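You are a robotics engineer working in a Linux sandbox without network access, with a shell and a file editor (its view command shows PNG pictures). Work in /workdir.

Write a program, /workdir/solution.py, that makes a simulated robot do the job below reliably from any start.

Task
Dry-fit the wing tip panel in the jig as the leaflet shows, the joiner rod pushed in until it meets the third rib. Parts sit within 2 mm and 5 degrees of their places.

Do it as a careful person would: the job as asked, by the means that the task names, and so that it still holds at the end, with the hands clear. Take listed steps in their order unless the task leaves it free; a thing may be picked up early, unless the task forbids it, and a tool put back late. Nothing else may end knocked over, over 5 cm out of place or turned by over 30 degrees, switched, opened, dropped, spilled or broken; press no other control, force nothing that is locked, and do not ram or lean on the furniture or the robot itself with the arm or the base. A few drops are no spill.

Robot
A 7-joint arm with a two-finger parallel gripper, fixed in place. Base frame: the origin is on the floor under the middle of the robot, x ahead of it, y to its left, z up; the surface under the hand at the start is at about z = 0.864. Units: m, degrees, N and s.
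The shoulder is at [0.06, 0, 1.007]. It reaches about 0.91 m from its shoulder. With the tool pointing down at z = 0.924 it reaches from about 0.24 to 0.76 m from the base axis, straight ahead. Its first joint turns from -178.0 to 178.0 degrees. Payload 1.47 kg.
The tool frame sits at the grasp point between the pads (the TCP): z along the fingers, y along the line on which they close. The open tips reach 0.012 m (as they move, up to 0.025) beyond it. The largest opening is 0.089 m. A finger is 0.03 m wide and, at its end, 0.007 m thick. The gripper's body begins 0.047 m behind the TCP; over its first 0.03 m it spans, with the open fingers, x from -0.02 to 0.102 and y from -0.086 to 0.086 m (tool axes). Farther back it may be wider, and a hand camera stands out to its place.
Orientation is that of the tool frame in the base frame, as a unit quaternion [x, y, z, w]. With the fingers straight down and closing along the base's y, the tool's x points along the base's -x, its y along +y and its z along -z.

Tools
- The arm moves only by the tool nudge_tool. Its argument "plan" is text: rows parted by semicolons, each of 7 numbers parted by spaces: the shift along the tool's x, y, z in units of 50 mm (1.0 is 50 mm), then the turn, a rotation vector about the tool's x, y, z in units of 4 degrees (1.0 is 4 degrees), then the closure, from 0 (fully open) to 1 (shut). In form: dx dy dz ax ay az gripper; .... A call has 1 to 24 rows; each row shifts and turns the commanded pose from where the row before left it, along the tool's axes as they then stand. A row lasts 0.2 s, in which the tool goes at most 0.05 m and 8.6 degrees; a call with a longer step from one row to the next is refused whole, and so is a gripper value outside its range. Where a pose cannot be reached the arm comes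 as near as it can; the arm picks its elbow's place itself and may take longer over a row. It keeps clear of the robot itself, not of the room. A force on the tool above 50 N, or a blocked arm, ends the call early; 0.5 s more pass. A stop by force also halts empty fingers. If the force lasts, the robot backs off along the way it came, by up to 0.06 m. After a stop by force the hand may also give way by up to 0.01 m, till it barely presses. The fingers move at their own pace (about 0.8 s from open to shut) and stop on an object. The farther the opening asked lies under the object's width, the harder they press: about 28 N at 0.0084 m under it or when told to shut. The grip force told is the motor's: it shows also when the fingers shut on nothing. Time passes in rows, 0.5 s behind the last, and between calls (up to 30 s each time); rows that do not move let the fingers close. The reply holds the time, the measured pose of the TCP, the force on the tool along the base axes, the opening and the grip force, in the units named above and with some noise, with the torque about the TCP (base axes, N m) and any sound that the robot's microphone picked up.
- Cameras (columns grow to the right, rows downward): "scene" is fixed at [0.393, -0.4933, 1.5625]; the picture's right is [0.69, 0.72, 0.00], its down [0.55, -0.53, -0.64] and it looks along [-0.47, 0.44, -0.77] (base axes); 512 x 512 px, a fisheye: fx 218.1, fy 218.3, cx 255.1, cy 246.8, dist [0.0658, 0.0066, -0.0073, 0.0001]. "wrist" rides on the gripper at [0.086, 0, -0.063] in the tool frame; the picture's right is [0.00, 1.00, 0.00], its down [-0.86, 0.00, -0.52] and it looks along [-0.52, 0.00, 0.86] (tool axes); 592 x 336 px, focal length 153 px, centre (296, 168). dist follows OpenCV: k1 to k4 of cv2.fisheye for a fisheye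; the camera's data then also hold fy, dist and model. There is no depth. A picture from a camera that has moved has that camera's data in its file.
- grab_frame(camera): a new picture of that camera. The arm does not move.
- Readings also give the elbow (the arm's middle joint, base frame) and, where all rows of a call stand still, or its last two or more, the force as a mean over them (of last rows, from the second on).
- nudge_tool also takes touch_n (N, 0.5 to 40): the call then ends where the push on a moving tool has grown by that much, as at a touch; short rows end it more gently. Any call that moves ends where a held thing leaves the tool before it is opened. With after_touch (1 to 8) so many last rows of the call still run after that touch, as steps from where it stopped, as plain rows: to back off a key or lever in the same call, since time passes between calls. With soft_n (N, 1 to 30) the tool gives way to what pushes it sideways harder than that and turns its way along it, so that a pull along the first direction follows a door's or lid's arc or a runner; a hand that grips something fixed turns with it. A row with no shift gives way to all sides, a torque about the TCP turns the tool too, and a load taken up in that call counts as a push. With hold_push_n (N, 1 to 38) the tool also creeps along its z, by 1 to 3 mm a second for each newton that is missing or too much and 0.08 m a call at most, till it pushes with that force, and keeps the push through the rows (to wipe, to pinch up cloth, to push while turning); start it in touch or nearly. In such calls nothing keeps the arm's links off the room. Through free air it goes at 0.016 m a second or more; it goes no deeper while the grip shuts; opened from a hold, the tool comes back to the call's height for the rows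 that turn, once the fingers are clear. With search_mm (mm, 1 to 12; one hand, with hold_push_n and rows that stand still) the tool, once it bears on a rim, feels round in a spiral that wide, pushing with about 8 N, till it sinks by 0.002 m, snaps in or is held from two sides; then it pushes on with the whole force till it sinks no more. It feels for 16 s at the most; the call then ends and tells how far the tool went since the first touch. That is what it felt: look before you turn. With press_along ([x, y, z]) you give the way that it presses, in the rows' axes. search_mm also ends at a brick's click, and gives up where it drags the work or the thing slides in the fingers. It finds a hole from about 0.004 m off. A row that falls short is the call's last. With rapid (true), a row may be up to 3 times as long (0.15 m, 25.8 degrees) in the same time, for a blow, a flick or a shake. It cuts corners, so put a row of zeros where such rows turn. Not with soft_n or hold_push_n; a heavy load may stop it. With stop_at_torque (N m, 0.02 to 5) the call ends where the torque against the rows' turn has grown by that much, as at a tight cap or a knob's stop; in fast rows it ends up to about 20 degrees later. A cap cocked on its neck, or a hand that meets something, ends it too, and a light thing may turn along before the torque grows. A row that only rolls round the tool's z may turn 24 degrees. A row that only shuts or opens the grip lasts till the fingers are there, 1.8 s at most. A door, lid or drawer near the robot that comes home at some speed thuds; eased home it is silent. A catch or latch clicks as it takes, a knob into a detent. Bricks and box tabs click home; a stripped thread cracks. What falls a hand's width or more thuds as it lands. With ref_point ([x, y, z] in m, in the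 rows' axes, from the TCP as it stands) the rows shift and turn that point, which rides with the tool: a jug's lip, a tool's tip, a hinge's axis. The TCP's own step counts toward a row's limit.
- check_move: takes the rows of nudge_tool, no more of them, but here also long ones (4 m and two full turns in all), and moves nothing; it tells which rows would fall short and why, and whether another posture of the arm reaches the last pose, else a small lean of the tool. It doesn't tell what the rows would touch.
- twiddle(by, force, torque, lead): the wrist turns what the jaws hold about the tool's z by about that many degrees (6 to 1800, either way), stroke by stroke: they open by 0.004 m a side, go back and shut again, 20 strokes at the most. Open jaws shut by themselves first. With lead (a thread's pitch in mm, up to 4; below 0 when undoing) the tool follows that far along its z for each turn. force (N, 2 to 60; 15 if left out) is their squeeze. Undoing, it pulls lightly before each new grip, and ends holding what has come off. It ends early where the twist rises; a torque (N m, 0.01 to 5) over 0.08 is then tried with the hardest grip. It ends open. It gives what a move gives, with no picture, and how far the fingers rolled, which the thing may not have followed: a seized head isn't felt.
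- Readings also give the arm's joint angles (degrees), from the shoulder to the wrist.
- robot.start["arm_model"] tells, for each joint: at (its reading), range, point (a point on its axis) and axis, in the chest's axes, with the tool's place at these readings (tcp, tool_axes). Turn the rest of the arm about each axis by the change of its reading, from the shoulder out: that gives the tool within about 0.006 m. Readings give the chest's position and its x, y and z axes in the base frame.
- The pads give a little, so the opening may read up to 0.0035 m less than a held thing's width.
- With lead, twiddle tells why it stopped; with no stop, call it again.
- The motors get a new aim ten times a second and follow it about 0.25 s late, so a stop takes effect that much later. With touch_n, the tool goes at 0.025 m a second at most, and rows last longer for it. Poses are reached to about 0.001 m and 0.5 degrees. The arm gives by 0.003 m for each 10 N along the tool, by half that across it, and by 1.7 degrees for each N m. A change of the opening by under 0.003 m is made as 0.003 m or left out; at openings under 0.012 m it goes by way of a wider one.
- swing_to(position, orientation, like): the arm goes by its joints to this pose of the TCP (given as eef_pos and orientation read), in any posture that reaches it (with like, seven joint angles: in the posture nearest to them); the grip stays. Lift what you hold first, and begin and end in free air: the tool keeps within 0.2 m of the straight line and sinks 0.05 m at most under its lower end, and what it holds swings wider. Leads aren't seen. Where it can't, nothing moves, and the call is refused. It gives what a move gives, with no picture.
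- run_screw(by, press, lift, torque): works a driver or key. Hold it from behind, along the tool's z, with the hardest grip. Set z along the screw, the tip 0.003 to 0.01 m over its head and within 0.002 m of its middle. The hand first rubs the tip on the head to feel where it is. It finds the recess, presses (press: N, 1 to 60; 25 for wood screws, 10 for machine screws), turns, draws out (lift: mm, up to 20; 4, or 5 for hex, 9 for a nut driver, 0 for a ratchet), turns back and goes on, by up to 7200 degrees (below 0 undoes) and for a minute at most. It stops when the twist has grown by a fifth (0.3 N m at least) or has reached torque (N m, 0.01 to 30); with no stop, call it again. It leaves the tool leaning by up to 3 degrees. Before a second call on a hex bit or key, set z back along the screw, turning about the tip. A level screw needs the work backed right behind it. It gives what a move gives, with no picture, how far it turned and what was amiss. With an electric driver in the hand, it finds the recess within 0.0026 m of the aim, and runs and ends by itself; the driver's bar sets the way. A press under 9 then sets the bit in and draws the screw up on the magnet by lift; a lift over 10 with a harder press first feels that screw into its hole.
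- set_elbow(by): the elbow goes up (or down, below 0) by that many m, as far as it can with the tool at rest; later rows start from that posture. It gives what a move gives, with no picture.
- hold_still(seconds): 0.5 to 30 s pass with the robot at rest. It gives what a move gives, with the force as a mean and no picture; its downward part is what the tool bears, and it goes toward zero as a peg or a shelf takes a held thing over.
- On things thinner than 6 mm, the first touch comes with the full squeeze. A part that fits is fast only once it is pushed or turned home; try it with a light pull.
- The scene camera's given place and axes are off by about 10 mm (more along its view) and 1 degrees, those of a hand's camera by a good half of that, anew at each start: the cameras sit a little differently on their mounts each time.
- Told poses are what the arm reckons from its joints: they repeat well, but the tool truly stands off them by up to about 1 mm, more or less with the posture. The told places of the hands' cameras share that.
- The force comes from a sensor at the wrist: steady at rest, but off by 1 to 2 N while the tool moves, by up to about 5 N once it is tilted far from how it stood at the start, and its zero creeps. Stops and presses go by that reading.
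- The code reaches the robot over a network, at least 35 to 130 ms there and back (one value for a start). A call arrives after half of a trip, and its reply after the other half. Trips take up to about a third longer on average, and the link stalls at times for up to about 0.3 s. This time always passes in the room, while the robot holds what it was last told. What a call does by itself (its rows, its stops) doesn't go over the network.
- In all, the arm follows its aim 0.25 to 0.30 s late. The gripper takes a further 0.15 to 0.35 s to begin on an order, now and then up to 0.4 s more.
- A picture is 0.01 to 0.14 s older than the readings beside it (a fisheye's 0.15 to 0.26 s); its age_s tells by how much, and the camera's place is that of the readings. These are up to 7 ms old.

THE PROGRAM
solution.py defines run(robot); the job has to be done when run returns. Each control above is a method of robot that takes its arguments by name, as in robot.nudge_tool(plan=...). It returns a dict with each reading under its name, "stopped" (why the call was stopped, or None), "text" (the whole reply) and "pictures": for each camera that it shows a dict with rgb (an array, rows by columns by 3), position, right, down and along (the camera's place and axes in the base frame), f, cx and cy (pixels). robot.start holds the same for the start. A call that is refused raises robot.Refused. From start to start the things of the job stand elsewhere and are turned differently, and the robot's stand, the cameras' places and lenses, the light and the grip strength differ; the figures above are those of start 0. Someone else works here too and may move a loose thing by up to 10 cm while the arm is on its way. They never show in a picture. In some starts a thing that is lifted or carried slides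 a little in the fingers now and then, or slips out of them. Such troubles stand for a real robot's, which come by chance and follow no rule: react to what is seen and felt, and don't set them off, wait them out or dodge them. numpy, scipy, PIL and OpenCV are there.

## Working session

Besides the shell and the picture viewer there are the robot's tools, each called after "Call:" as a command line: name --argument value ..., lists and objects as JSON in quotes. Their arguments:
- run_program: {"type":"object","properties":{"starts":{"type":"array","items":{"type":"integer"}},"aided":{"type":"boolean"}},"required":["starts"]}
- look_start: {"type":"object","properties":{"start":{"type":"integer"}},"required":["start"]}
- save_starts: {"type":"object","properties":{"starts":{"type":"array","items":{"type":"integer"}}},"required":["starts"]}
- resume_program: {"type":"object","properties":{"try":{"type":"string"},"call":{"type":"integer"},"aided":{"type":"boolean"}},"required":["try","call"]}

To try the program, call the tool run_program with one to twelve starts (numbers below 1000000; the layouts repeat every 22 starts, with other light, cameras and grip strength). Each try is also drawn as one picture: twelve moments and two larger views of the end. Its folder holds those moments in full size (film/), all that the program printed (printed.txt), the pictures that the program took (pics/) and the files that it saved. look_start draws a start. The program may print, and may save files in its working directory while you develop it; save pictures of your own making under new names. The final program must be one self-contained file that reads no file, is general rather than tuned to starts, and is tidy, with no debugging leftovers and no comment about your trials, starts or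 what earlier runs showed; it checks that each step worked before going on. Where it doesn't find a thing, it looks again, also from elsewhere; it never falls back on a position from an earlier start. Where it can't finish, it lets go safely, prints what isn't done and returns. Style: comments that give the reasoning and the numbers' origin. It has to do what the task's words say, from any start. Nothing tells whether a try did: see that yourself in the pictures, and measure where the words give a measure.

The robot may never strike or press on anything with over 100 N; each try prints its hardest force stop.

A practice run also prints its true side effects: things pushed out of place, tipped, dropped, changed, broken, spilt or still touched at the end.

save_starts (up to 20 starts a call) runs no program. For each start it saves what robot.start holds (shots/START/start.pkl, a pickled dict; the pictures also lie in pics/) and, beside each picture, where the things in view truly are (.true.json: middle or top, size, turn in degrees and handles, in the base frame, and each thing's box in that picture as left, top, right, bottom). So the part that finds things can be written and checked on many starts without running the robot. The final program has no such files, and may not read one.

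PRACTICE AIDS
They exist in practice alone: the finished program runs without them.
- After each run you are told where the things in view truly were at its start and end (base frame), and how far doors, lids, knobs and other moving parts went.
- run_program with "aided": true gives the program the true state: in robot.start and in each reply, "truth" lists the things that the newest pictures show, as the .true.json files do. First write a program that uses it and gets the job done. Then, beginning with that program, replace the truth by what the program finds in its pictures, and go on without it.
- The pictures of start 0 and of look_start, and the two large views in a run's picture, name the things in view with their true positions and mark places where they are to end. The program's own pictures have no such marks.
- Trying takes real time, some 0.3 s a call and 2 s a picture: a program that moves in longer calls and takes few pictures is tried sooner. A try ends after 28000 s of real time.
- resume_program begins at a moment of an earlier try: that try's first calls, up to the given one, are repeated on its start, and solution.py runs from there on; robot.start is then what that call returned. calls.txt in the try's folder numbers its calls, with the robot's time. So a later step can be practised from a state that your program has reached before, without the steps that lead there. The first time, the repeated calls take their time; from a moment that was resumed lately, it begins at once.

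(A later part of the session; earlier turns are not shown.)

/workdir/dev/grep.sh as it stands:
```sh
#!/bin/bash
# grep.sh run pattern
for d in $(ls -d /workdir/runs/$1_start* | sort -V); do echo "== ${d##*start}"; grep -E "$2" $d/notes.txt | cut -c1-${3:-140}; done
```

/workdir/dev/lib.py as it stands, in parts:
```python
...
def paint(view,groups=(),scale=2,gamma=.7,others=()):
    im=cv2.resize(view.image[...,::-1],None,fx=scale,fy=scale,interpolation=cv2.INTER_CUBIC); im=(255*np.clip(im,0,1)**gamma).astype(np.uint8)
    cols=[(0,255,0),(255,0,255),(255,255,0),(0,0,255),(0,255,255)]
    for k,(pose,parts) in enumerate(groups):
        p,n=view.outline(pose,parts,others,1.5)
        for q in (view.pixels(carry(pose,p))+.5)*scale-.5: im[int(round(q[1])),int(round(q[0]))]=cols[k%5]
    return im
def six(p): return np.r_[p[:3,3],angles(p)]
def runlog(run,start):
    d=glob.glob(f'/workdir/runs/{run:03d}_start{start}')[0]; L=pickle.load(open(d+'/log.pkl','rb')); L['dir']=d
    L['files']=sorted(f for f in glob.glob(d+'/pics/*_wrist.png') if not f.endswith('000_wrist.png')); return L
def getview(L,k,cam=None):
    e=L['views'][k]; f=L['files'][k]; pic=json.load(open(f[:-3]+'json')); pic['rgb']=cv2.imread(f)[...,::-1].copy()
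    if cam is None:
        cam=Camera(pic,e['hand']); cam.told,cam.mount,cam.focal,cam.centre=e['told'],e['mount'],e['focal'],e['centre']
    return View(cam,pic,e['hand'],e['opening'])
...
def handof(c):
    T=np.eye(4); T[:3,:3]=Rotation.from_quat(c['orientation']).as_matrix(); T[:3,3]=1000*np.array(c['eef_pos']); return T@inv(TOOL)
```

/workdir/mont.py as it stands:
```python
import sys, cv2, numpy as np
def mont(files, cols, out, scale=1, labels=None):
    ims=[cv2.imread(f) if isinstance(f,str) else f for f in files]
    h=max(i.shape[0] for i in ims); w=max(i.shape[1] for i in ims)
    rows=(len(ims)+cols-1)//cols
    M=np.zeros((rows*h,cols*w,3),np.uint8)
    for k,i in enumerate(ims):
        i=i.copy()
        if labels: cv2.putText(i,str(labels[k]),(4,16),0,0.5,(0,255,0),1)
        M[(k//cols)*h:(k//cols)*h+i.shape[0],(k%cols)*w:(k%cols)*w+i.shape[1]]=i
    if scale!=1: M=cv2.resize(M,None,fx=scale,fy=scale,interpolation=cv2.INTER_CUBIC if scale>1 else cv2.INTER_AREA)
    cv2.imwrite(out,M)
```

Call:
run_program --starts '[15,16,17,18,19,21,23,24,25,28,30,44]' --aided true

```text
start 15: the program ran to its end; ended at 18 s after 6 calls; force stops 0; side effects: none; picture: runs/027_start15/film.png
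truly, at the start (base frame, m): slotted main spar middle [0.237, 0.378, 0.884], turned -44.0 degrees; notched trailing edge middle [0.261, 0.402, 0.886], turned -44.0 degrees; bored root rib middle [0.515, 0.133, 0.886], turned -61.0 degrees; bored root rib middle [0.474, 0.207, 0.886], turned -61.0 degrees; outer rib middle [0.461, 0.231, 0.886], turned -61.0 degrees; outer rib middle [0.488, 0.182, 0.886], turned -61.0 degrees; outer rib middle [0.502, 0.158, 0.886], turned -61.0 degrees; outer rib middle [0.529, 0.109, 0.886], turned -61.0 degrees; slotted tip block middle [0.174, 0.71, 0.877], turned -123.0 degrees; leading edge dowel middle [0.204, 0.344, 0.883], turned -44.0 degrees; square top spar middle [0.221, 0.361, 0.883], turned -44.0 degrees; carbon joiner rod middle [0.038, 0.619, 0.884], turned -20.0 degrees; rib holder middle [0.493, 0.169, 0.872], turned -61.0 degrees; stick rest middle [0.236, 0.376, 0.873], turned -44.0 degrees; wing panel leaflet middle [0.578, 0.616, 1.179], turned -45.0 degrees
truly, at the end (base frame, m): slotted main spar middle [0.237, 0.378, 0.884], turned -44.0 degrees; notched trailing edge middle [0.261, 0.402, 0.886], turned -44.0 degrees; bored root rib middle [0.515, 0.133, 0.886], turned -61.0 degrees; bored root rib middle [0.474, 0.207, 0.886], turned -61.0 degrees; outer rib middle [0.461, 0.231, 0.886], turned -61.0 degrees; outer rib middle [0.488, 0.182, 0.886], turned -61.0 degrees; outer rib middle [0.502, 0.158, 0.886], turned -61.0 degrees; outer rib middle [0.529, 0.109, 0.886], turned -61.0 degrees; slotted tip block middle [0.174, 0.71, 0.877], turned -123.0 degrees; leading edge dowel middle [0.204, 0.344, 0.883], turned -44.0 degrees; square top spar middle [0.221, 0.361, 0.883], turned -44.0 degrees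; stick rest middle [0.236, 0.376, 0.873], turned -44.0 degrees; upper right workbench drawer middle [0.319, 0.434, 0.72], slid to 0.0 (shut 0.0, open 0.3); waxed paper carton middle [0.65, 0.467, 0.889], turned -51.0 degrees; wing panel leaflet middle [0.578, 0.616, 1.179], turned -45.0 degrees; rib holder middle [0.493, 0.169, 0.872], turned -61.0 degrees
truly, parts that move: upper right workbench drawer slides from 0 (shut) to 300 (open) mm: 0 at the start, 0 to 0 on the way, 0 at the end
Trouble('the jig was lost from sight')

start 16: the program ran to its end; ended at 327 s after 218 calls; force stops 0; side effects: none; picture: runs/027_start16/film.png
truly, at the start (base frame, m): slotted main spar middle [0.215, 0.401, 0.884], turned -47.0 degrees; notched trailing edge middle [0.24, 0.424, 0.886], turned -47.0 degrees; bored root rib middle [0.485, 0.215, 0.886], turned -48.0 degrees; bored root rib middle [0.429, 0.278, 0.886], turned -48.0 degrees; outer rib middle [0.41, 0.299, 0.886], turned -48.0 degrees; outer rib middle [0.448, 0.257, 0.886], turned -48.0 degrees; outer rib middle [0.466, 0.236, 0.886], turned -48.0 degrees; outer rib middle [0.504, 0.195, 0.886], turned -48.0 degrees; slotted tip block middle [0.039, 0.707, 0.877], turned 90.0 degrees; leading edge dowel middle [0.18, 0.369, 0.883], turned -47.0 degrees; square top spar middle [0.198, 0.384, 0.883], turned -47.0 degrees; carbon joiner rod middle [0.019, 0.549, 0.884], turned -43.0 degrees; joiner rest middle [0.02, 0.55, 0.873], turned -43.0 degrees; stick rest middle [0.214, 0.399, 0.873], turned -47.0 degrees
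truly, at the end (base frame, m): slotted main spar middle [0.314, 0.499, 0.889], turned -45.0 degrees; notched trailing edge middle [0.39, 0.575, 0.884], turned -45.0 degrees; bored root rib middle [0.279, 0.57, 0.893], turned -45.0 degrees; bored root rib middle [0.243, 0.605, 0.893], turned -45.0 degrees; outer rib middle [0.314, 0.535, 0.893], turned -45.0 degrees; outer rib middle [0.458, 0.247, 0.881], turned 97.0 degrees; outer rib middle [0.467, 0.236, 0.886], turned -48.0 degrees; outer rib middle [0.503, 0.195, 0.886], turned -48.0 degrees; slotted tip block middle [0.039, 0.707, 0.877], turned 90.0 degrees; leading edge dowel middle [0.18, 0.369, 0.883], turned -47.0 degrees; square top spar middle [0.198, 0.384, 0.883], turned -47.0 degrees; carbon joiner rod middle [0.019, 0.549, 0.884], turned -43.0 degrees; joiner rest middle [0.02, 0.55, 0.873], turned -43.0 degrees; balsa sheet middle [0.138, 0.945, 0.872], turned -43.0 degrees; balsa sheet middle [0.136, 0.964, 0.869], turned -44.0 degrees; balsa sheet middle [0.134, 0.983, 0.866], turned -46.0 degrees
Trouble('the rib 3 of the holder is nowhere to be seen')

start 17: the program ran to its end; ended at 287 s after 181 calls; force stops 0; side effects: none; picture: runs/027_start17/film.png
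truly, at the start (base frame, m): slotted main spar middle [0.175, 0.431, 0.884], turned -52.0 degrees; notched trailing edge middle [0.202, 0.452, 0.886], turned -52.0 degrees; bored root rib middle [0.522, 0.392, 0.886], turned -44.0 degrees; bored root rib middle [0.462, 0.451, 0.886], turned -44.0 degrees; outer rib middle [0.442, 0.471, 0.886], turned -44.0 degrees; outer rib middle [0.482, 0.432, 0.886], turned -44.0 degrees; outer rib middle [0.502, 0.412, 0.886], turned -44.0 degrees; outer rib middle [0.542, 0.373, 0.886], turned -44.0 degrees; slotted tip block middle [-0.084, 0.769, 0.877], turned 125.0 degrees; leading edge dowel middle [0.137, 0.402, 0.883], turned -52.0 degrees; square top spar middle [0.156, 0.416, 0.883], turned -52.0 degrees; carbon joiner rod middle [0.02, 0.707, 0.884], turned -63.0 degrees; stick rest middle [0.173, 0.43, 0.873], turned -52.0 degrees; wing panel leaflet middle [0.476, 0.717, 1.179], turned -45.0 degrees; joiner rest middle [0.021, 0.707, 0.873], turned -63.0 degrees; rib holder middle [0.491, 0.42, 0.872], turned -44.0 degrees
truly, at the end (base frame, m): slotted main spar middle [0.244, 0.569, 0.889], turned -45.0 degrees; notched trailing edge middle [0.32, 0.645, 0.884], turned -45.0 degrees; bored root rib middle [0.208, 0.639, 0.893], turned -45.0 degrees; bored root rib middle [0.173, 0.675, 0.893], turned -45.0 degrees; outer rib middle [0.442, 0.471, 0.886], turned -44.0 degrees; outer rib middle [0.482, 0.431, 0.886], turned -44.0 degrees; outer rib middle [0.502, 0.412, 0.886], turned -44.0 degrees; outer rib middle [0.543, 0.373, 0.886], turned -44.0 degrees; slotted tip block middle [-0.084, 0.769, 0.877], turned 125.0 degrees; leading edge dowel middle [0.137, 0.402, 0.883], turned -52.0 degrees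; square top spar middle [0.156, 0.416, 0.883], turned -52.0 degrees; carbon joiner rod middle [0.02, 0.707, 0.884], turned -63.0 degrees; joiner rest middle [0.021, 0.707, 0.873], turned -63.0 degrees; balsa sheet middle [0.067, 1.015, 0.872], turned -43.0 degrees; balsa sheet middle [0.065, 1.035, 0.869], turned -44.0 degrees; balsa sheet middle [0.063, 1.054, 0.866], turned -46.0 degrees
Trouble('the rib 1 of the holder is nowhere to be seen')

start 18: the program ran to its end; ended at 732 s after 496 calls; force stops 0; side effects: none; picture: runs/027_start18/film.png
truly, at the start (base frame, m): slotted main spar middle [0.476, 0.179, 0.884], turned -95.0 degrees; notched trailing edge middle [0.51, 0.176, 0.886], turned -95.0 degrees; bored root rib middle [0.683, -0.133, 0.886], turned -77.0 degrees; bored root rib middle [0.664, -0.051, 0.886], turned -77.0 degrees; outer rib middle [0.658, -0.024, 0.886], turned -77.0 degrees; outer rib middle [0.67, -0.078, 0.886], turned -77.0 degrees; outer rib middle [0.677, -0.105, 0.886], turned -77.0 degrees; outer rib middle [0.69, -0.16, 0.886], turned -77.0 degrees; slotted tip block middle [0.471, 0.578, 0.877], turned 5.0 degrees; leading edge dowel middle [0.429, 0.183, 0.883], turned -95.0 degrees; square top spar middle [0.453, 0.181, 0.883], turned -95.0 degrees; carbon joiner rod middle [0.526, 0.573, 0.884], turned -97.0 degrees; stick rest middle [0.474, 0.179, 0.873], turned -95.0 degrees; joiner rest middle [0.527, 0.572, 0.873], turned -97.0 degrees
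truly, at the end (base frame, m): slotted main spar middle [0.625, 0.23, 0.889], turned -90.0 degrees; notched trailing edge middle [0.732, 0.229, 0.884], turned -90.0 degrees; bored root rib middle [0.65, 0.304, 0.893], turned -90.0 degrees; bored root rib middle [0.65, 0.354, 0.893], turned -90.0 degrees; outer rib middle [0.65, 0.254, 0.893], turned -90.0 degrees; outer rib middle [0.65, 0.205, 0.893], turned -90.0 degrees; outer rib middle [0.65, 0.155, 0.893], turned -90.0 degrees; outer rib middle [0.65, 0.105, 0.893], turned -90.0 degrees; slotted tip block middle [0.647, 0.093, 0.893], turned -90.0 degrees; leading edge dowel middle [0.586, 0.24, 0.893], turned -90.0 degrees; square top spar middle [0.625, 0.241, 0.904], turned -90.0 degrees; carbon joiner rod middle [0.649, 0.321, 0.892], turned 90.0 degrees; stick rest middle [0.474, 0.179, 0.873], turned -95.0 degrees; rib holder middle [0.671, -0.09, 0.872], turned -77.0 degrees; waxed paper carton middle [0.84, 0.02, 0.889], turned -96.0 degrees; wing panel leaflet middle [0.895, 0.164, 1.179], turned -89.0 degrees
truly, parts that move: upper left workbench drawer slides from 0 (shut) to 300 (open) mm: 0 at the start, 0 to 0 on the way, 0 at the end

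start 19: the program ran to its end; ended at 766 s after 551 calls; force stops 0; side effects: none; picture: runs/027_start19/film.png
truly, at the start (base frame, m): slotted main spar middle [0.213, 0.381, 0.884], turned -44.0 degrees; notched trailing edge middle [0.236, 0.405, 0.886], turned -44.0 degrees; bored root rib middle [0.558, 0.236, 0.886], turned -64.0 degrees; bored root rib middle [0.521, 0.311, 0.886], turned -64.0 degrees; outer rib middle [0.509, 0.336, 0.886], turned -64.0 degrees; outer rib middle [0.533, 0.286, 0.886], turned -64.0 degrees; outer rib middle [0.546, 0.261, 0.886], turned -64.0 degrees; outer rib middle [0.571, 0.21, 0.886], turned -64.0 degrees; slotted tip block middle [0.065, 0.756, 0.877], turned 109.0 degrees; leading edge dowel middle [0.179, 0.347, 0.883], turned -44.0 degrees; square top spar middle [0.196, 0.364, 0.883], turned -44.0 degrees; carbon joiner rod middle [0.059, 0.564, 0.884], turned -54.0 degrees; stick rest middle [0.211, 0.379, 0.873], turned -44.0 degrees; rib holder middle [0.537, 0.272, 0.872], turned -64.0 degrees; wing panel leaflet middle [0.547, 0.646, 1.179], turned -45.0 degrees; waxed paper carton middle [0.615, 0.502, 0.889], turned -51.0 degrees
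truly, at the end (base frame, m): slotted main spar middle [0.314, 0.499, 0.889], turned -45.0 degrees; notched trailing edge middle [0.39, 0.574, 0.884], turned -45.0 degrees; bored root rib middle [0.279, 0.569, 0.893], turned -45.0 degrees; bored root rib middle [0.244, 0.605, 0.893], turned -45.0 degrees; outer rib middle [0.315, 0.534, 0.893], turned -45.0 degrees; outer rib middle [0.35, 0.499, 0.893], turned -45.0 degrees; outer rib middle [0.385, 0.464, 0.893], turned -45.0 degrees; outer rib middle [0.421, 0.428, 0.893], turned -45.0 degrees; slotted tip block middle [0.426, 0.417, 0.893], turned -45.0 degrees; leading edge dowel middle [0.279, 0.479, 0.893], turned -45.0 degrees; square top spar middle [0.307, 0.507, 0.904], turned -45.0 degrees; carbon joiner rod middle [0.322, 0.654, 0.887], turned 131.0 degrees; stick rest middle [0.211, 0.379, 0.873], turned -44.0 degrees; rib holder middle [0.538, 0.271, 0.872], turned -64.0 degrees; waxed paper carton middle [0.615, 0.502, 0.889], turned -51.0 degrees; upper right workbench drawer middle [0.283, 0.47, 0.72], slid to 0.0 (shut 0.0, open 0.3)
truly, parts that move: upper right workbench drawer slides from 0 (shut) to 300 (open) mm: 0 at the start, 0 to 0 on the way, 0 at the end; lower right workbench drawer slides from 0 (shut) to 300 (open) mm: 0 at the start, 0 to 0 on the way, 0 at the end

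start 21: the program ran to its end; ended at 802 s after 558 calls; force stops 0; side effects: wj joiner is still touched; picture: runs/027_start21/film.png
truly, at the start (base frame, m): slotted main spar middle [0.28, 0.343, 0.884], turned -45.0 degrees; notched trailing edge middle [0.304, 0.367, 0.886], turned -45.0 degrees; bored root rib middle [0.611, 0.131, 0.886], turned -59.0 degrees; bored root rib middle [0.567, 0.203, 0.886], turned -59.0 degrees; outer rib middle [0.553, 0.227, 0.886], turned -59.0 degrees; outer rib middle [0.582, 0.179, 0.886], turned -59.0 degrees; outer rib middle [0.596, 0.155, 0.886], turned -59.0 degrees; outer rib middle [0.625, 0.107, 0.886], turned -59.0 degrees; slotted tip block middle [0.184, 0.641, 0.877], turned -179.0 degrees; leading edge dowel middle [0.246, 0.31, 0.883], turned -45.0 degrees; square top spar middle [0.263, 0.326, 0.883], turned -45.0 degrees; carbon joiner rod middle [0.071, 0.61, 0.884], turned -33.0 degrees; stick rest middle [0.278, 0.342, 0.873], turned -45.0 degrees; joiner rest middle [0.072, 0.611, 0.873], turned -33.0 degrees
truly, at the end (base frame, m): notched trailing edge middle [0.461, 0.503, 0.884], turned -45.0 degrees; carbon joiner rod middle [0.268, 0.579, 0.903], turned 133.0 degrees; joiner rest middle [0.071, 0.611, 0.873], turned -34.0 degrees; balsa sheet middle [0.209, 0.874, 0.872], turned -43.0 degrees; balsa sheet middle [0.207, 0.893, 0.869], turned -45.0 degrees; stick rest middle [0.278, 0.341, 0.873], turned -45.0 degrees; balsa sheet middle [0.205, 0.912, 0.866], turned -46.0 degrees; wing panel leaflet middle [0.619, 0.579, 1.179], turned -46.0 degrees
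Trouble('the rod does not find the bore')

start 23: the program ran to its end; ended at 857 s after 605 calls; force stops 0; side effects: none; picture: runs/027_start23/film.png
truly, at the start (base frame, m): slotted main spar middle [0.308, 0.372, 0.884], turned -48.0 degrees; notched trailing edge middle [0.333, 0.395, 0.886], turned -48.0 degrees; bored root rib middle [0.664, 0.243, 0.886], turned -30.0 degrees; bored root rib middle [0.591, 0.286, 0.886], turned -30.0 degrees; outer rib middle [0.567, 0.3, 0.886], turned -30.0 degrees; outer rib middle [0.616, 0.272, 0.886], turned -30.0 degrees; outer rib middle [0.64, 0.257, 0.886], turned -30.0 degrees; outer rib middle [0.688, 0.229, 0.886], turned -30.0 degrees; slotted tip block middle [0.112, 0.791, 0.877], turned 35.0 degrees; leading edge dowel middle [0.273, 0.34, 0.883], turned -48.0 degrees; square top spar middle [0.29, 0.356, 0.883], turned -48.0 degrees; carbon joiner rod middle [0.069, 0.554, 0.884], turned -38.0 degrees; stick rest middle [0.306, 0.371, 0.873], turned -48.0 degrees; joiner rest middle [0.07, 0.555, 0.873], turned -38.0 degrees
truly, at the end (base frame, m): slotted main spar middle [0.386, 0.498, 0.889], turned -45.0 degrees; notched trailing edge middle [0.461, 0.574, 0.884], turned -45.0 degrees; bored root rib middle [0.35, 0.569, 0.893], turned -45.0 degrees; bored root rib middle [0.315, 0.605, 0.893], turned -45.0 degrees; outer rib middle [0.386, 0.534, 0.893], turned -45.0 degrees; outer rib middle [0.421, 0.499, 0.893], turned -45.0 degrees; outer rib middle [0.457, 0.463, 0.893], turned -45.0 degrees; outer rib middle [0.492, 0.428, 0.893], turned -45.0 degrees; slotted tip block middle [0.497, 0.417, 0.893], turned -45.0 degrees; leading edge dowel middle [0.35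, 0.479, 0.893], turned -45.0 degrees; square top spar middle [0.378, 0.506, 0.904], turned -45.0 degrees; carbon joiner rod middle [0.397, 0.649, 0.888], turned 131.0 degrees; stick rest middle [0.307, 0.371, 0.873], turned -48.0 degrees; rib holder middle [0.626, 0.263, 0.872], turned -30.0 degrees; waxed paper carton middle [0.686, 0.502, 0.889], turned -51.0 degrees; wing panel leaflet middle [0.61, 0.651, 1.179], turned -46.0 degrees
truly, parts that move: upper right workbench drawer slides from 0 (shut) to 300 (open) mm: 0 at the start, 0 to 0 on the way, 0 at the end

start 24: the program ran to its end; ended at 758 s after 520 calls; force stops 0; side effects: none; picture: runs/027_start24/film.png
truly, at the start (base frame, m): slotted main spar middle [0.197, 0.34, 0.884], turned -48.0 degrees; notched trailing edge middle [0.223, 0.362, 0.886], turned -48.0 degrees; bored root rib middle [0.528, 0.238, 0.886], turned -36.0 degrees; bored root rib middle [0.46, 0.287, 0.886], turned -36.0 degrees; outer rib middle [0.438, 0.304, 0.886], turned -36.0 degrees; outer rib middle [0.483, 0.271, 0.886], turned -36.0 degrees; outer rib middle [0.506, 0.255, 0.886], turned -36.0 degrees; outer rib middle [0.551, 0.222, 0.886], turned -36.0 degrees; slotted tip block middle [0.075, 0.724, 0.877], turned 169.0 degrees; leading edge dowel middle [0.162, 0.308, 0.883], turned -48.0 degrees; square top spar middle [0.179, 0.324, 0.883], turned -48.0 degrees; carbon joiner rod middle [0.018, 0.508, 0.884], turned -59.0 degrees; stick rest middle [0.196, 0.338, 0.873], turned -48.0 degrees; wing panel leaflet middle [0.524, 0.61, 1.179], turned -45.0 degrees; joiner rest middle [0.019, 0.509, 0.873], turned -59.0 degrees; rib holder middle [0.493, 0.261, 0.872],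 turned -36.0 degrees
truly, at the end (base frame, m): slotted main spar middle [0.279, 0.463, 0.889], turned -45.0 degrees; notched trailing edge middle [0.354, 0.539, 0.884], turned -45.0 degrees; bored root rib middle [0.244, 0.534, 0.893], turned -45.0 degrees; bored root rib middle [0.209, 0.569, 0.893], turned -45.0 degrees; outer rib middle [0.279, 0.499, 0.893], turned -45.0 degrees; outer rib middle [0.315, 0.463, 0.893], turned -45.0 degrees; outer rib middle [0.35, 0.428, 0.893], turned -45.0 degrees; outer rib middle [0.385, 0.393, 0.893], turned -45.0 degrees; slotted tip block middle [0.391, 0.382, 0.893], turned -45.0 degrees; leading edge dowel middle [0.245, 0.443, 0.893], turned -45.0 degrees; square top spar middle [0.272, 0.471, 0.904], turned -45.0 degrees; carbon joiner rod middle [0.283, 0.622, 0.888], turned 122.0 degrees; stick rest middle [0.196, 0.339, 0.873], turned -49.0 degrees; rib holder middle [0.493, 0.261, 0.872], turned -36.0 degrees; waxed paper carton middle [0.58, 0.467, 0.889], turned -51.0 degrees; upper right workbench drawer middle [0.248, 0.434, 0.72], slid to 0.0 (shut 0.0, open 0.3)
truly, parts that move: upper right workbench drawer slides from 0 (shut) to 300 (open) mm: 0 at the start, 0 to 0 on the way, 0 at the end; lower right workbench drawer slides from 0 (shut) to 300 (open) mm: 0 at the start, 0 to 0 on the way, 0 at the end

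start 25: the program ran to its end; ended at 707 s after 532 calls; force stops 0; side effects: wj joiner is still touched; picture: runs/027_start25/film.png
truly, at the start (base frame, m): slotted main spar middle [0.116, 0.417, 0.884], turned -47.0 degrees; notched trailing edge middle [0.141, 0.44, 0.886], turned -47.0 degrees; bored root rib middle [0.479, 0.205, 0.886], turned -27.0 degrees; bored root rib middle [0.404, 0.243, 0.886], turned -27.0 degrees; outer rib middle [0.379, 0.255, 0.886], turned -27.0 degrees; outer rib middle [0.429, 0.23, 0.886], turned -27.0 degrees; outer rib middle [0.454, 0.218, 0.886], turned -27.0 degrees; outer rib middle [0.504, 0.193, 0.886], turned -27.0 degrees; slotted tip block middle [0.039, 0.669, 0.877], turned -143.0 degrees; leading edge dowel middle [0.081, 0.384, 0.883], turned -47.0 degrees; square top spar middle [0.098, 0.4, 0.883], turned -47.0 degrees; carbon joiner rod middle [-0.093, 0.614, 0.884], turned -58.0 degrees; stick rest middle [0.114, 0.416, 0.873], turned -47.0 degrees; wing panel leaflet middle [0.476, 0.646, 1.179], turned -45.0 degrees; rib holder middle [0.44, 0.222, 0.872], turned -27.0 degrees
truly, at the end (base frame, m): slotted main spar middle [0.244, 0.498, 0.889], turned -45.0 degrees; notched trailing edge middle [0.32, 0.574, 0.884], turned -45.0 degrees; bored root rib middle [0.209, 0.569, 0.893], turned -45.0 degrees; bored root rib middle [0.174, 0.604, 0.893], turned -46.0 degrees; outer rib middle [0.244, 0.534, 0.893], turned -45.0 degrees; outer rib middle [0.28, 0.498, 0.893], turned -45.0 degrees; outer rib middle [0.315, 0.463, 0.893], turned -45.0 degrees; slotted tip block middle [0.356, 0.417, 0.893], turned -45.0 degrees; leading edge dowel middle [0.208, 0.479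, 0.894], turned -45.0 degrees; square top spar middle [0.237, 0.505, 0.904], turned -45.0 degrees; carbon joiner rod middle [0.125, 0.649, 0.9], turned 133.0 degrees; joiner rest middle [-0.093, 0.614, 0.873], turned -58.0 degrees; balsa sheet middle [0.068, 0.945, 0.872], turned -43.0 degrees; balsa sheet middle [0.066, 0.964, 0.869], turned -45.0 degrees; stick rest middle [0.114, 0.415, 0.873], turned -47.0 degrees; balsa sheet middle [0.064, 0.983, 0.866], turned -46.0 degrees
truly, parts that move: upper right workbench drawer slides from 0 (shut) to 300 (open) mm: 0 at the start, 0 to 0 on the way, 0 at the end; lower right workbench drawer slides from 0 (shut) to 300 (open) mm: 0 at the start, 0 to 0 on the way, 0 at the end; upper left workbench drawer slides from 0 (shut) to 300 (open) mm: 0 at the start, 0 to 0 on the way, 0 at the end
Trouble('the rod does not find the bore')

start 28: the program ran to its end; ended at 489 s after 324 calls; force stops 0; side effects: none; picture: runs/027_start28/film.png
truly, at the start (base frame, m): slotted main spar middle [0.153, 0.453, 0.884], turned -38.0 degrees; notched trailing edge middle [0.174, 0.48, 0.886], turned -38.0 degrees; bored root rib middle [0.409, 0.267, 0.886], turned -48.0 degrees; bored root rib middle [0.353, 0.33, 0.886], turned -48.0 degrees; outer rib middle [0.334, 0.351, 0.886], turned -48.0 degrees; outer rib middle [0.371, 0.309, 0.886], turned -48.0 degrees; outer rib middle [0.39, 0.288, 0.886], turned -48.0 degrees; outer rib middle [0.427, 0.246, 0.886], turned -48.0 degrees; slotted tip block middle [0.032, 0.757, 0.877], turned 6.0 degrees; leading edge dowel middle [0.124, 0.416, 0.883], turned -38.0 degrees; square top spar middle [0.139, 0.434, 0.883], turned -38.0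 degrees; carbon joiner rod middle [-0.068, 0.633, 0.884], turned -38.0 degrees; stick rest middle [0.152, 0.452, 0.873], turned -38.0 degrees; rib holder middle [0.379, 0.297, 0.872], turned -48.0 degrees
truly, at the end (base frame, m): slotted main spar middle [0.244, 0.569, 0.889], turned -45.0 degrees; notched trailing edge middle [0.319, 0.646, 0.884], turned -45.0 degrees; bored root rib middle [0.208, 0.64, 0.893], turned -45.0 degrees; bored root rib middle [0.173, 0.675, 0.893], turned -45.0 degrees; outer rib middle [0.244, 0.605, 0.893], turned -45.0 degrees; outer rib middle [0.279, 0.569, 0.893], turned -45.0 degrees; outer rib middle [0.314, 0.534, 0.893], turned -44.0 degrees; outer rib middle [0.35, 0.498, 0.893], turned -44.0 degrees; slotted tip block middle [0.032, 0.757, 0.877], turned 6.0 degrees; leading edge dowel middle [0.124, 0.416, 0.883], turned -38.0 degrees; square top spar middle [0.138, 0.434, 0.883], turned -38.0 degrees; carbon joiner rod middle [-0.068, 0.633, 0.884], turned -38.0 degrees; joiner rest middle [-0.068, 0.633, 0.873], turned -38.0 degrees; balsa sheet middle [0.067, 1.015, 0.872], turned -43.0 degrees; balsa sheet middle [0.065, 1.035, 0.869], turned -44.0 degrees; balsa sheet middle [0.063, 1.054, 0.866], turned -46.0 degrees
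Trouble('the tip block is nowhere to be seen')

start 30: the program ran to its end; ended at 389 s after 268 calls; force stops 0; side effects: none; picture: runs/027_start30/film.png
truly, at the start (base frame, m): slotted main spar middle [0.132, 0.476, 0.884], turned -50.0 degrees; notched trailing edge middle [0.158, 0.498, 0.886], turned -50.0 degrees; bored root rib middle [0.398, 0.259, 0.886], turned -56.0 degrees; bored root rib middle [0.351, 0.329, 0.886], turned -56.0 degrees; outer rib middle [0.335, 0.352, 0.886], turned -56.0 degrees; outer rib middle [0.366, 0.306, 0.886], turned -56.0 degrees; outer rib middle [0.382, 0.283, 0.886], turned -56.0 degrees; outer rib middle [0.413, 0.236, 0.886], turned -56.0 degrees; slotted tip block middle [0.059, 0.777, 0.877], turned 130.0 degrees; leading edge dowel middle [0.096, 0.446, 0.883], turned -50.0 degrees; square top spar middle [0.114, 0.461, 0.883], turned -50.0 degrees; carbon joiner rod middle [-0.058, 0.635, 0.884], turned -32.0 degrees; stick rest middle [0.131, 0.475, 0.873], turned -50.0 degrees; joiner rest middle [-0.058, 0.636, 0.873], turned -32.0 degrees
truly, at the end (base frame, m): slotted main spar middle [0.244, 0.57, 0.889], turned -45.0 degrees; notched trailing edge middle [0.319, 0.645, 0.884], turned -45.0 degrees; bored root rib middle [0.208, 0.64, 0.893], turned -45.0 degrees; bored root rib middle [0.173, 0.675, 0.893], turned -45.0 degrees; outer rib middle [0.244, 0.605, 0.893], turned -45.0 degrees; outer rib middle [0.279, 0.569, 0.893], turned -45.0 degrees; outer rib middle [0.37, 0.303, 0.881], turned -98.0 degrees; outer rib middle [0.413, 0.237, 0.886], turned -56.0 degrees; slotted tip block middle [0.059, 0.777, 0.877], turned 130.0 degrees; leading edge dowel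 middle [0.096, 0.446, 0.883], turned -50.0 degrees; square top spar middle [0.114, 0.461, 0.883], turned -50.0 degrees; carbon joiner rod middle [-0.058, 0.635, 0.884], turned -32.0 degrees; joiner rest middle [-0.058, 0.636, 0.873], turned -32.0 degrees; balsa sheet middle [0.068, 1.015, 0.872], turned -43.0 degrees; balsa sheet middle [0.066, 1.034, 0.869], turned -45.0 degrees; balsa sheet middle [0.064, 1.054, 0.866], turned -46.0 degrees
Trouble('the rib 4 of the holder is nowhere to be seen')

start 44: the program ran to its end; ended at 747 s after 529 calls; force stops 0; side effects: none; picture: runs/027_start44/film.png
truly, at the start (base frame, m): slotted main spar middle [0.282, 0.33, 0.884], turned -48.0 degrees; notched trailing edge middle [0.307, 0.353, 0.886], turned -48.0 degrees; bored root rib middle [0.566, 0.118, 0.886], turned -72.0 degrees; bored root rib middle [0.54, 0.198, 0.886], turned -72.0 degrees; outer rib middle [0.532, 0.225, 0.886], turned -72.0 degrees; outer rib middle [0.549, 0.172, 0.886], turned -72.0 degrees; outer rib middle [0.558, 0.145, 0.886], turned -72.0 degrees; outer rib middle [0.575, 0.092, 0.886], turned -72.0 degrees; slotted tip block middle [0.028, 0.746, 0.877], turned 132.0 degrees; leading edge dowel middle [0.246, 0.299, 0.883], turned -48.0 degrees; square top spar middle [0.264, 0.314, 0.883], turned -48.0 degrees; carbon joiner rod middle [0.146, 0.624, 0.884], turned -19.0 degrees; stick rest middle [0.28, 0.329, 0.873], turned -48.0 degrees; rib holder middle [0.551, 0.158, 0.872], turned -72.0 degrees; wing panel leaflet middle [0.617, 0.576, 1.179], turned -45.0 degrees; waxed paper carton middle [0.686, 0.432, 0.889], turned -51.0 degrees
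truly, at the end (base frame, m): slotted main spar middle [0.386, 0.428, 0.889], turned -45.0 degrees; notched trailing edge middle [0.461, 0.503, 0.884], turned -45.0 degrees; bored root rib middle [0.35, 0.499, 0.893], turned -45.0 degrees; bored root rib middle [0.315, 0.534, 0.893], turned -45.0 degrees; outer rib middle [0.386, 0.463, 0.893], turned -45.0 degrees; outer rib middle [0.421, 0.428, 0.893], turned -45.0 degrees; outer rib middle [0.457, 0.393, 0.893], turned -45.0 degrees; outer rib middle [0.492, 0.358, 0.893], turned -45.0 degrees; slotted tip block middle [0.498, 0.346, 0.893], turned -45.0 degrees; leading edge dowel middle [0.351, 0.407, 0.893], turned -45.0 degrees; square top spar middle [0.378, 0.436, 0.904], turned -45.0 degrees; carbon joiner rod middle [0.338, 0.509, 0.892], turned 135.0 degrees; stick rest middle [0.28, 0.329, 0.873], turned -49.0 degrees; rib holder middle [0.551, 0.158, 0.872], turned -72.0 degrees; waxed paper carton middle [0.686, 0.432, 0.889], turned -51.0 degrees; upper right workbench drawer middle [0.354, 0.399, 0.72], slid to 0.0 (shut 0.0, open 0.3)
truly, parts that move: upper right workbench drawer slides from 0 (shut) to 300 (open) mm: 0 at the start, 0 to 0 on the way, 0 at the end; lower right workbench drawer slides from 0 (shut) to 300 (open) mm: 0 at the start, 0 to 0 on the way, 0 at the end; upper left workbench drawer slides from 0 (shut) to 300 (open) mm: 0 at the start, 0 to 0 on the way, 0 at the end
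```

```bash
cd /workdir; python3 dev/slips.py 27 2>&1 | cut -c1-170; dev/grep.sh 027 "plan True|plan False|DROPPED|pushed" 120
```

```text
15 last [] gave up 0 pecks 0 <run_path>.Trouble: the jig was lost from sight
16 last ['KEEP rib3 t 264.0'] gave up 0 pecks 0 <run_path>.Trouble: the rib 3 of the holder is nowhere to be seen
   call 173 t 276.5 outer rib moved in hand [-10.55 -16.27 -65.17] total [-10.55 -16.27 -65.17] tilt 90 w 0.0 hz 939 stopped in row 1: the held thing left the tool; the c
17 last ['KEEP rib2 t 235.1'] gave up 0 pecks 0 <run_path>.Trouble: the rib 1 of the holder is nowhere to be seen
   call 114 t 200.7 bored root rib moved in hand [-0.77  1.01 -2.6 ] total [-0.77  1.01 -2.6 ] tilt 1 w 0.0027 hz 939 None
18 last ['KEEP final t 732.4'] gave up 0 pecks 4 
   call 110 t 196.4 bored root rib moved in hand [-0.63 -0.53 -3.84] total [-0.63 -0.53 -3.84] tilt 1 w 0.0027 hz 940 None
   call 206 t 343.9 outer rib moved in hand [-0.13 -0.49 -2.81] total [-0.13 -0.49 -2.81] tilt 0 w 0.003 hz 940 None
   call 280 t 464.1 slotted tip block moved in hand [-0.77  0.09 -2.84] total [-0.77  0.09 -2.84] tilt 3 w 0.0198 hz 939 None
19 last ['KEEP final t 765.6'] gave up 0 pecks 18 
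   call 285 t 459.6 slotted tip block moved in hand [-1.16 -1.14 -6.68] total [-1.16 -1.14 -6.68] tilt 5 w 0.0197 hz 939 None
   call 425 t 649.4 carbon joiner rod moved in hand [-0.35 -0.25  2.43] total [-0.35 -0.25  2.43] tilt 11 w 0.01 hz 900 None
21 last ['KEEP cap t 632.1'] gave up 0 pecks 60 <run_path>.Trouble: the rod does not find the bore
   call 401 t 673.1 carbon joiner rod moved in hand [-2.29 -0.45  0.1 ] total [-2.29 -0.45  0.1 ] tilt 13 w 0.0101 hz 896 None
23 last ['KEEP final t 856.9'] gave up 0 pecks 45 
   call 82 t 150.9 bored root rib moved in hand [-0.75 -0.2  -2.62] total [-0.75 -0.2  -2.62] tilt 1 w 0.0028 hz 913 None
   call 180 t 297.6 outer rib moved in hand [-0.9  -0.26 -3.11] total [-0.9  -0.26 -3.11] tilt 0 w 0.0031 hz 939 None
24 last ['KEEP final t 757.6'] gave up 0 pecks 2 
25 last ['KEEP cap t 547.0'] gave up 0 pecks 60 <run_path>.Trouble: the rod does not find the bore
28 last ['KEEP rib6 t 438.5'] gave up 0 pecks 0 <run_path>.Trouble: the tip block is nowhere to be seen
30 last ['KEEP rib4 t 313.1'] gave up 0 pecks 0 <run_path>.Trouble: the rib 4 of the holder is nowhere to be seen
   call 116 t 192.1 bored root rib moved in hand [-0.71  1.19 -1.72] total [-0.71  1.19 -1.72] tilt 1 w 0.0029 hz 939 None
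44 last ['KEEP final t 746.5'] gave up 0 pecks 2 
   call 83 t 143.4 bored root rib moved in hand [ 0.12  0.37 -3.79] total [ 0.12  0.37 -3.79] tilt 2 w 0.0029 hz 939 None
   call 236 t 368.1 outer rib moved in hand [ -9.49   0.22 -61.91] total [ -9.49   0.22 -61.91] tilt 0 w 0.0 hz 940 stopped in row 1: the held thing left the tool; the co
   call 298 t 469.2 slotted tip block moved in hand [-0.05 -0.92 -3.57] total [-0.05 -0.92 -3.57] tilt 0 w 0.0196 hz 940 None
== 15
== 16
DROPPED the rib 3 of the holder slipped out of the fingers
== 17
== 18
    plan True [-136.57  -11.61    5.8     0.03   -0.06   -0.32] [-0.6 -0.4  0.3]
    pushed [-154.94    4.9    -4.62   -0.14    0.02   11.36]
== 19
    plan True [-135.57  -10.32   18.15    0.1     0.2     0.11] [-0.07  0.07 -0.1 ]
    pushed [-151.28    4.14   -6.64   -0.23    0.15    0.06]
== 21
    plan True [-135.53  -10.28   14.81    0.22   -0.09    0.21] [-0.14  0.28  0.6 ]
== 23
    plan True [-136.63  -11.02   20.31    0.28    0.26   -0.08] [ 0.78 -0.49 -0.1 ]
    pushed [-150.53    4.29   -5.49    0.1    -0.04   -0.11]
== 24
    plan True [-136.77  -11.4    24.21   -0.13   -0.07    0.19] [-0.28  0.42 -1.1 ]
    pushed [-150.54    3.98   -5.93   -0.02    0.11   -0.04]
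== 25
    plan True [-135.32  -10.39   11.7     0.11   -0.13   -0.15] [ 0.21 -0.49 -0.3 ]
== 28
== 30
DROPPED the rib 4 of the holder slipped out of the fingers
== 44
DROPPED the rib 6 of the holder slipped out of the fingers
    plan True [-136.27  -11.15    2.73   -0.02    0.02    0.  ] [ 0.07 -0.21  0.  ]
    pushed [-154.89    4.16   -5.27    0.13    0.26    0.02]
```

```bash
cd /workdir; python3 - <<'E'
exec(open('/workdir/dev/lib.py').read())
ims=[]
for n in (16,30,44):
    L=runlog(27,n); J=L['jig']
    k0=[k for k,c in enumerate(L['calls']) if c['stopped'] and 'left the tool' in c['stopped']][0]
    print(n)
    for k in range(k0-4,k0+2):
        c=L['calls'][k]; h=handof(c); T=[t for t in c['truth'] if ' rib' in t['name']]
        t=min(T,key=lambda t:norm((1000*np.array(t['centre'])-h[:3,3])[:2]))
        print('  ',c['t'],six(h).round(0),c['grip_width'],t['centre'],t['yaw'],t['tilt'],t['foot_top_z'],str(c['stopped'])[:50])
    print(L['calls'][k0]['text'][:600])
    vk=[k for k,e in enumerate(L['views']) if e['call']>k0][0]
    v=getview(L,vk); ims.append(paint(v,scale=2)[:480,150:1034])
cv2.imwrite('/workdir/v/a.png',np.vstack(ims[:2]))
E
```

```text
16
   270.6 [447. 258. 905.  42. -10.   0.] 0.0139 [0.447, 0.258, 0.886] -48.0 0 [0.872, 0.899] None
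   272.4 [447. 257. 878.  42. -10.   0.] 0.0139 [0.447, 0.258, 0.886] -48.0 0 [0.872, 0.899] None
   274.0 [447. 257. 878.  42. -10.   0.] 0.0033 [0.447, 0.258, 0.886] -48.0 0 [0.873, 0.899] None
   275.4 [447. 258. 903.  42. -10.   0.] 0.0033 [0.447, 0.259, 0.911] -48.0 0 [0.898, 0.925] None
   276.5 [447. 258. 939.  42. -10.  -0.] 0.0 [0.458, 0.247, 0.881] 97.0 90 [0.88, 0.883] stopped in row 1: the held thing left the tool; th
   278.3 [447. 258. 939.  42. -10.  -0.] 0.0139 [0.458, 0.247, 0.881] 97.0 90 [0.88, 0.883] None
t: 276.5
eef_pos: [0.4435, 0.255, 0.9636]
orientation: [0.931, 0.354, 0.082, -0.031]
contact_force: [0.4, -0.1, -0.4]
torque: [0.03, 0.06, 0.01]
grip_width: 0.0
grasp_force: 22.4
joint angles: [-9.9, -10.9, 41.2, 129.1, 11.7, 49.9, -17.1]
elbow: [0.0492, 0.0372, 1.3022]
joints allow a turn about the tool's z of: [210.0, -160.0]
chest position: [0.0, 0.0, 1.0069]
chest axes: [[1.0, 0.0, 0.0], [0.0, 1.0, 0.0], [0.0, 0.0, 1.0]]
stopped in row 1: the held thing left the tool; the commanded pose is now the measured oneTraceback (most recent call last):
  File "<stdin>", line 5, in <module>
IndexError: list index out of range
```

View /workdir/v/a.png

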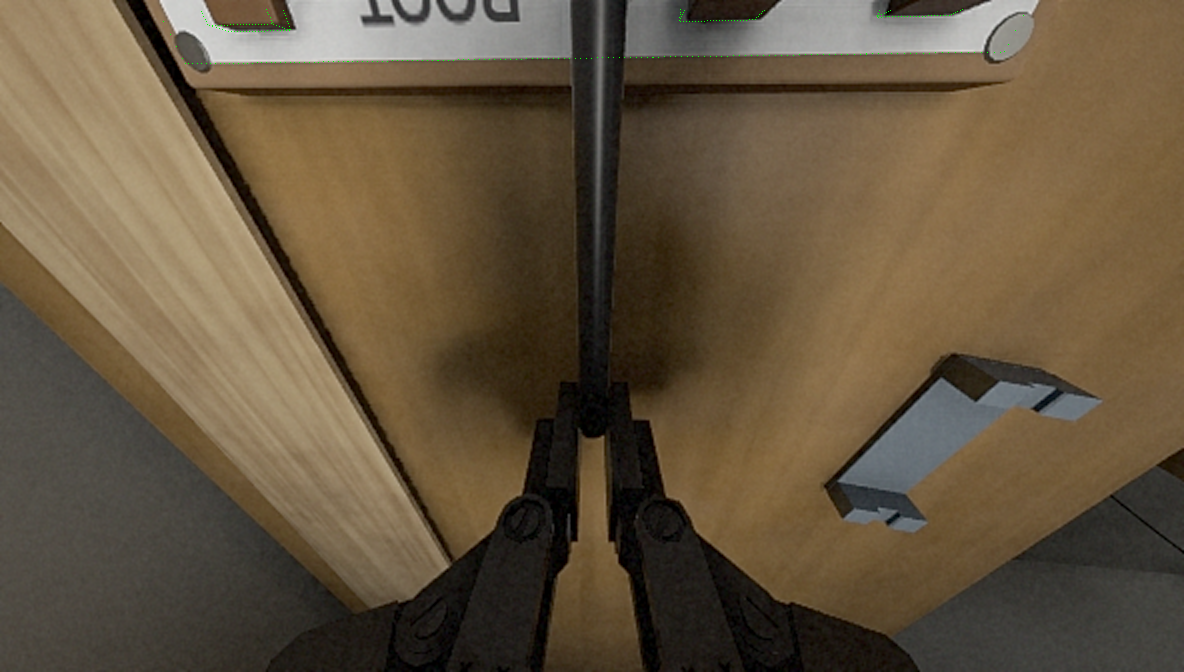

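```bash
cd /workdir; python3 - <<'E'
exec(open('/workdir/dev/lib.py').read())
ims=[]
for n in (16,30,44):
    L=runlog(27,n); J=L['jig']; C=L['calls']
    k0=[k for k in range(1,len(C)) if C[k]['grip_width']<.001 and .002<C[k-1]['grip_width']<.004][0]
    print(n)
    for k in range(k0-2,k0+2):
        c=L['calls'][k]; h=handof(c); T=[t for t in c['truth'] if ' rib' in t['name']]
        t=min(T,key=lambda t:norm((1000*np.array(t['centre'])-h[:3,3])[:2]))
        print('  ',c['t'],six(h).round(0),c['grip_width'],t['centre'],t['yaw'],t['tilt'],t['foot_top_z'],str(c['stopped'])[:50])
    vk=[k for k,e in enumerate(L['views']) if e['call']>k0][0]
    v=getview(L,vk); ims.append(paint(v,scale=2)[:480,150:1034])
cv2.imwrite('/workdir/v/a.png',np.vstack(ims[:2]))
E
```

```text
16
   274.0 [447. 257. 878.  42. -10.   0.] 0.0033 [0.447, 0.258, 0.886] -48.0 0 [0.873, 0.899] None
   275.4 [447. 258. 903.  42. -10.   0.] 0.0033 [0.447, 0.259, 0.911] -48.0 0 [0.898, 0.925] None
   276.5 [447. 258. 939.  42. -10.  -0.] 0.0 [0.458, 0.247, 0.881] 97.0 90 [0.88, 0.883] stopped in row 1: the held thing left the tool; th
   278.3 [447. 258. 939.  42. -10.  -0.] 0.0139 [0.458, 0.247, 0.881] 97.0 90 [0.88, 0.883] None
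30
   323.3 [381. 282. 878.  34. -10.   0.] 0.0031 [0.382, 0.283, 0.886] -56.0 0 [0.872, 0.899] None
   324.7 [382. 282. 903.  34. -10.   0.] 0.0031 [0.382, 0.283, 0.911] -56.0 0 [0.898, 0.925] None
   325.4 [381. 282. 939.  34. -10.  -0.] 0.0 [0.37, 0.303, 0.881] 132.0 90 [0.88, 0.883] None
   327.4 [381. 282. 939.  34. -10.  -0.] 0.014 [0.37, 0.303, 0.881] -98.0 90 [0.88, 0.883] None
44
   365.6 [574.  91. 877.  18. -10.   0.] 0.0032 [0.575, 0.092, 0.886] -72.0 0 [0.872, 0.899] None
   366.9 [574.  91. 902.  18. -10.   0.] 0.0032 [0.575, 0.092, 0.91] -72.0 0 [0.897, 0.924] None
   368.1 [574.  92. 940.  18. -10.   0.] 0.0 [0.577, 0.093, 0.886] -72.0 0 [0.872, 0.899] stopped in row 1: the held thing left the tool; th
   369.7 [574.  92. 939.  18. -10.   0.] 0.0139 [0.577, 0.093, 0.886] -72.0 0 [0.872, 0.899] None
```

View /workdir/v/a.png

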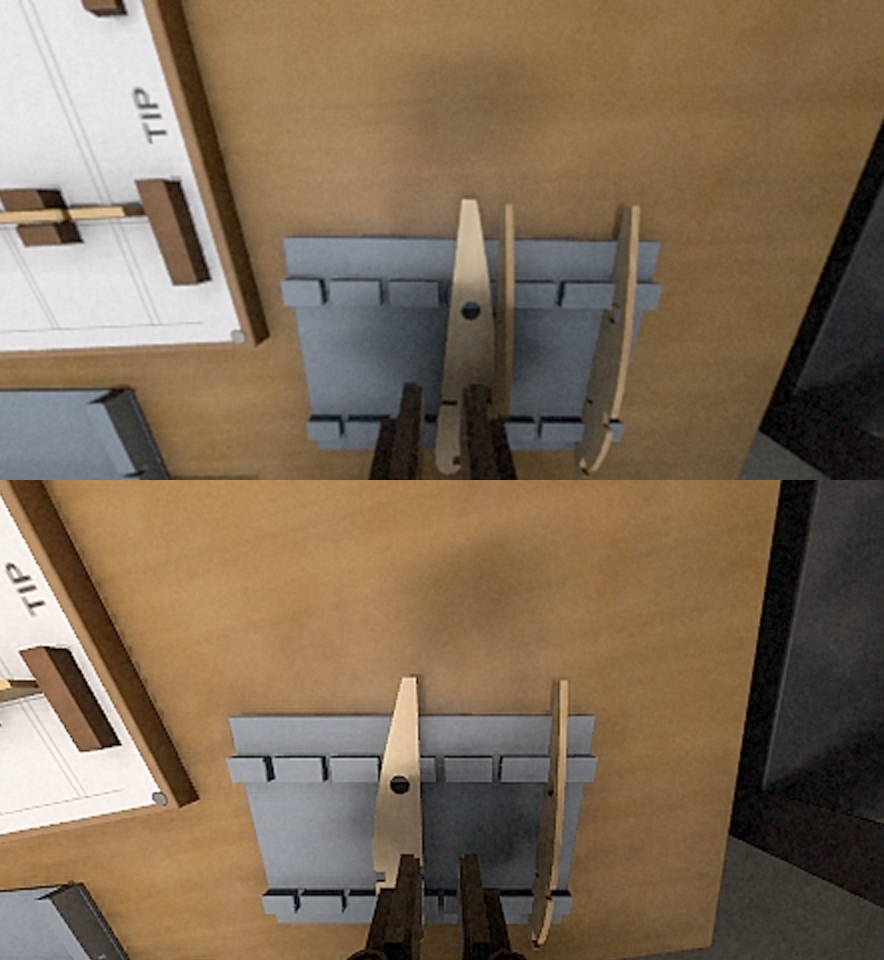

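```bash
cd /workdir; sed -n '/KEEP rib2/,$p' runs/027_start17/notes.txt | grep -v "^  File\|^    [a-z]*.*(" | head -20 | cut -c1-150;  sed -n '/KEEP rib6/,$p' runs/027_start28/notes.txt | head -12| cut -c1-150; python3 - <<'E'
exec(open('/workdir/dev/lib.py').read())
L=runlog(27,15); print(len(L['views'])); ims=[]
for k in range(len(L['views'])): print(six(L['views'][k]['hand']))
ims=[paint(getview(L,k),scale=1) for k in (0,len(L['views'])-1)]
L=runlog(27,17); k=[k for k,e in enumerate(L['views']) if e['t']>235.2][0]; print(k); ims+=[paint(getview(L,k),scale=1),paint(getview(L,k+1),scale=1)]
L=runlog(27,28); k=[k for k,e in enumerate(L['views']) if e['t']>438.6][0]; print(k,len(L['views'])); ims+=[paint(getview(L,k+j),scale=1) for j in (2,3)]
cv2.imwrite('/workdir/v/a.png',np.vstack([np.hstack(ims[i:i+2]) for i in (0,2,4)]))
E
```

```text
KEEP rib2 t 235.1
rib 1 of the holder stand [ 0.16  1.07  0.66 -0.   -0.04  0.32] 0.68
   part [ 4.09 -0.21  0.01 -0.73 -0.08  0.02] 0.27
rib 1 of the holder stand [ 1.69 -1.41  1.04 -0.02 -0.02  0.32] 0.65
   part [ 4.03  1.04  0.07 -0.52 -0.05 -0.07] 0.3
Traceback (most recent call last):
<run_path>.Trouble: the rib 1 of the holder is nowhere to be seen

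KEEP rib6 t 438.5
   flips 0.67
   flips 0.67
   flips 0.67
   flips 0.66
Traceback (most recent call last):
  File "solution.py", line 1147, in run
    f(); LOG['jig'] = job.jig; keep(job, name)
    ~^^
  File "solution.py", line 1137, in <lambda>
    S += [('block', lambda: job.install(BLOCK, frame(137.3, RIB_Y), job.put_block, M['block'])),
                            ~~~~~~~~~~~^^^^^^^^^^^^^^^^^^^^^^^^^^^^^^^^^^^^^^^^^^^^^^^^^^^^^^^
3
[ 355.21  446.25 1080.2    56.66    0.23    0.2 ]
[372.52 466.95 934.4  -45.2    0.06   0.2 ]
[372.29 467.01 934.9  135.01  -0.18  -0.08]Traceback (most recent call last):
  File "<stdin>", line 5, in <module>
TypeError: '>' not supported between instances of 'NoneType' and 'float'
```

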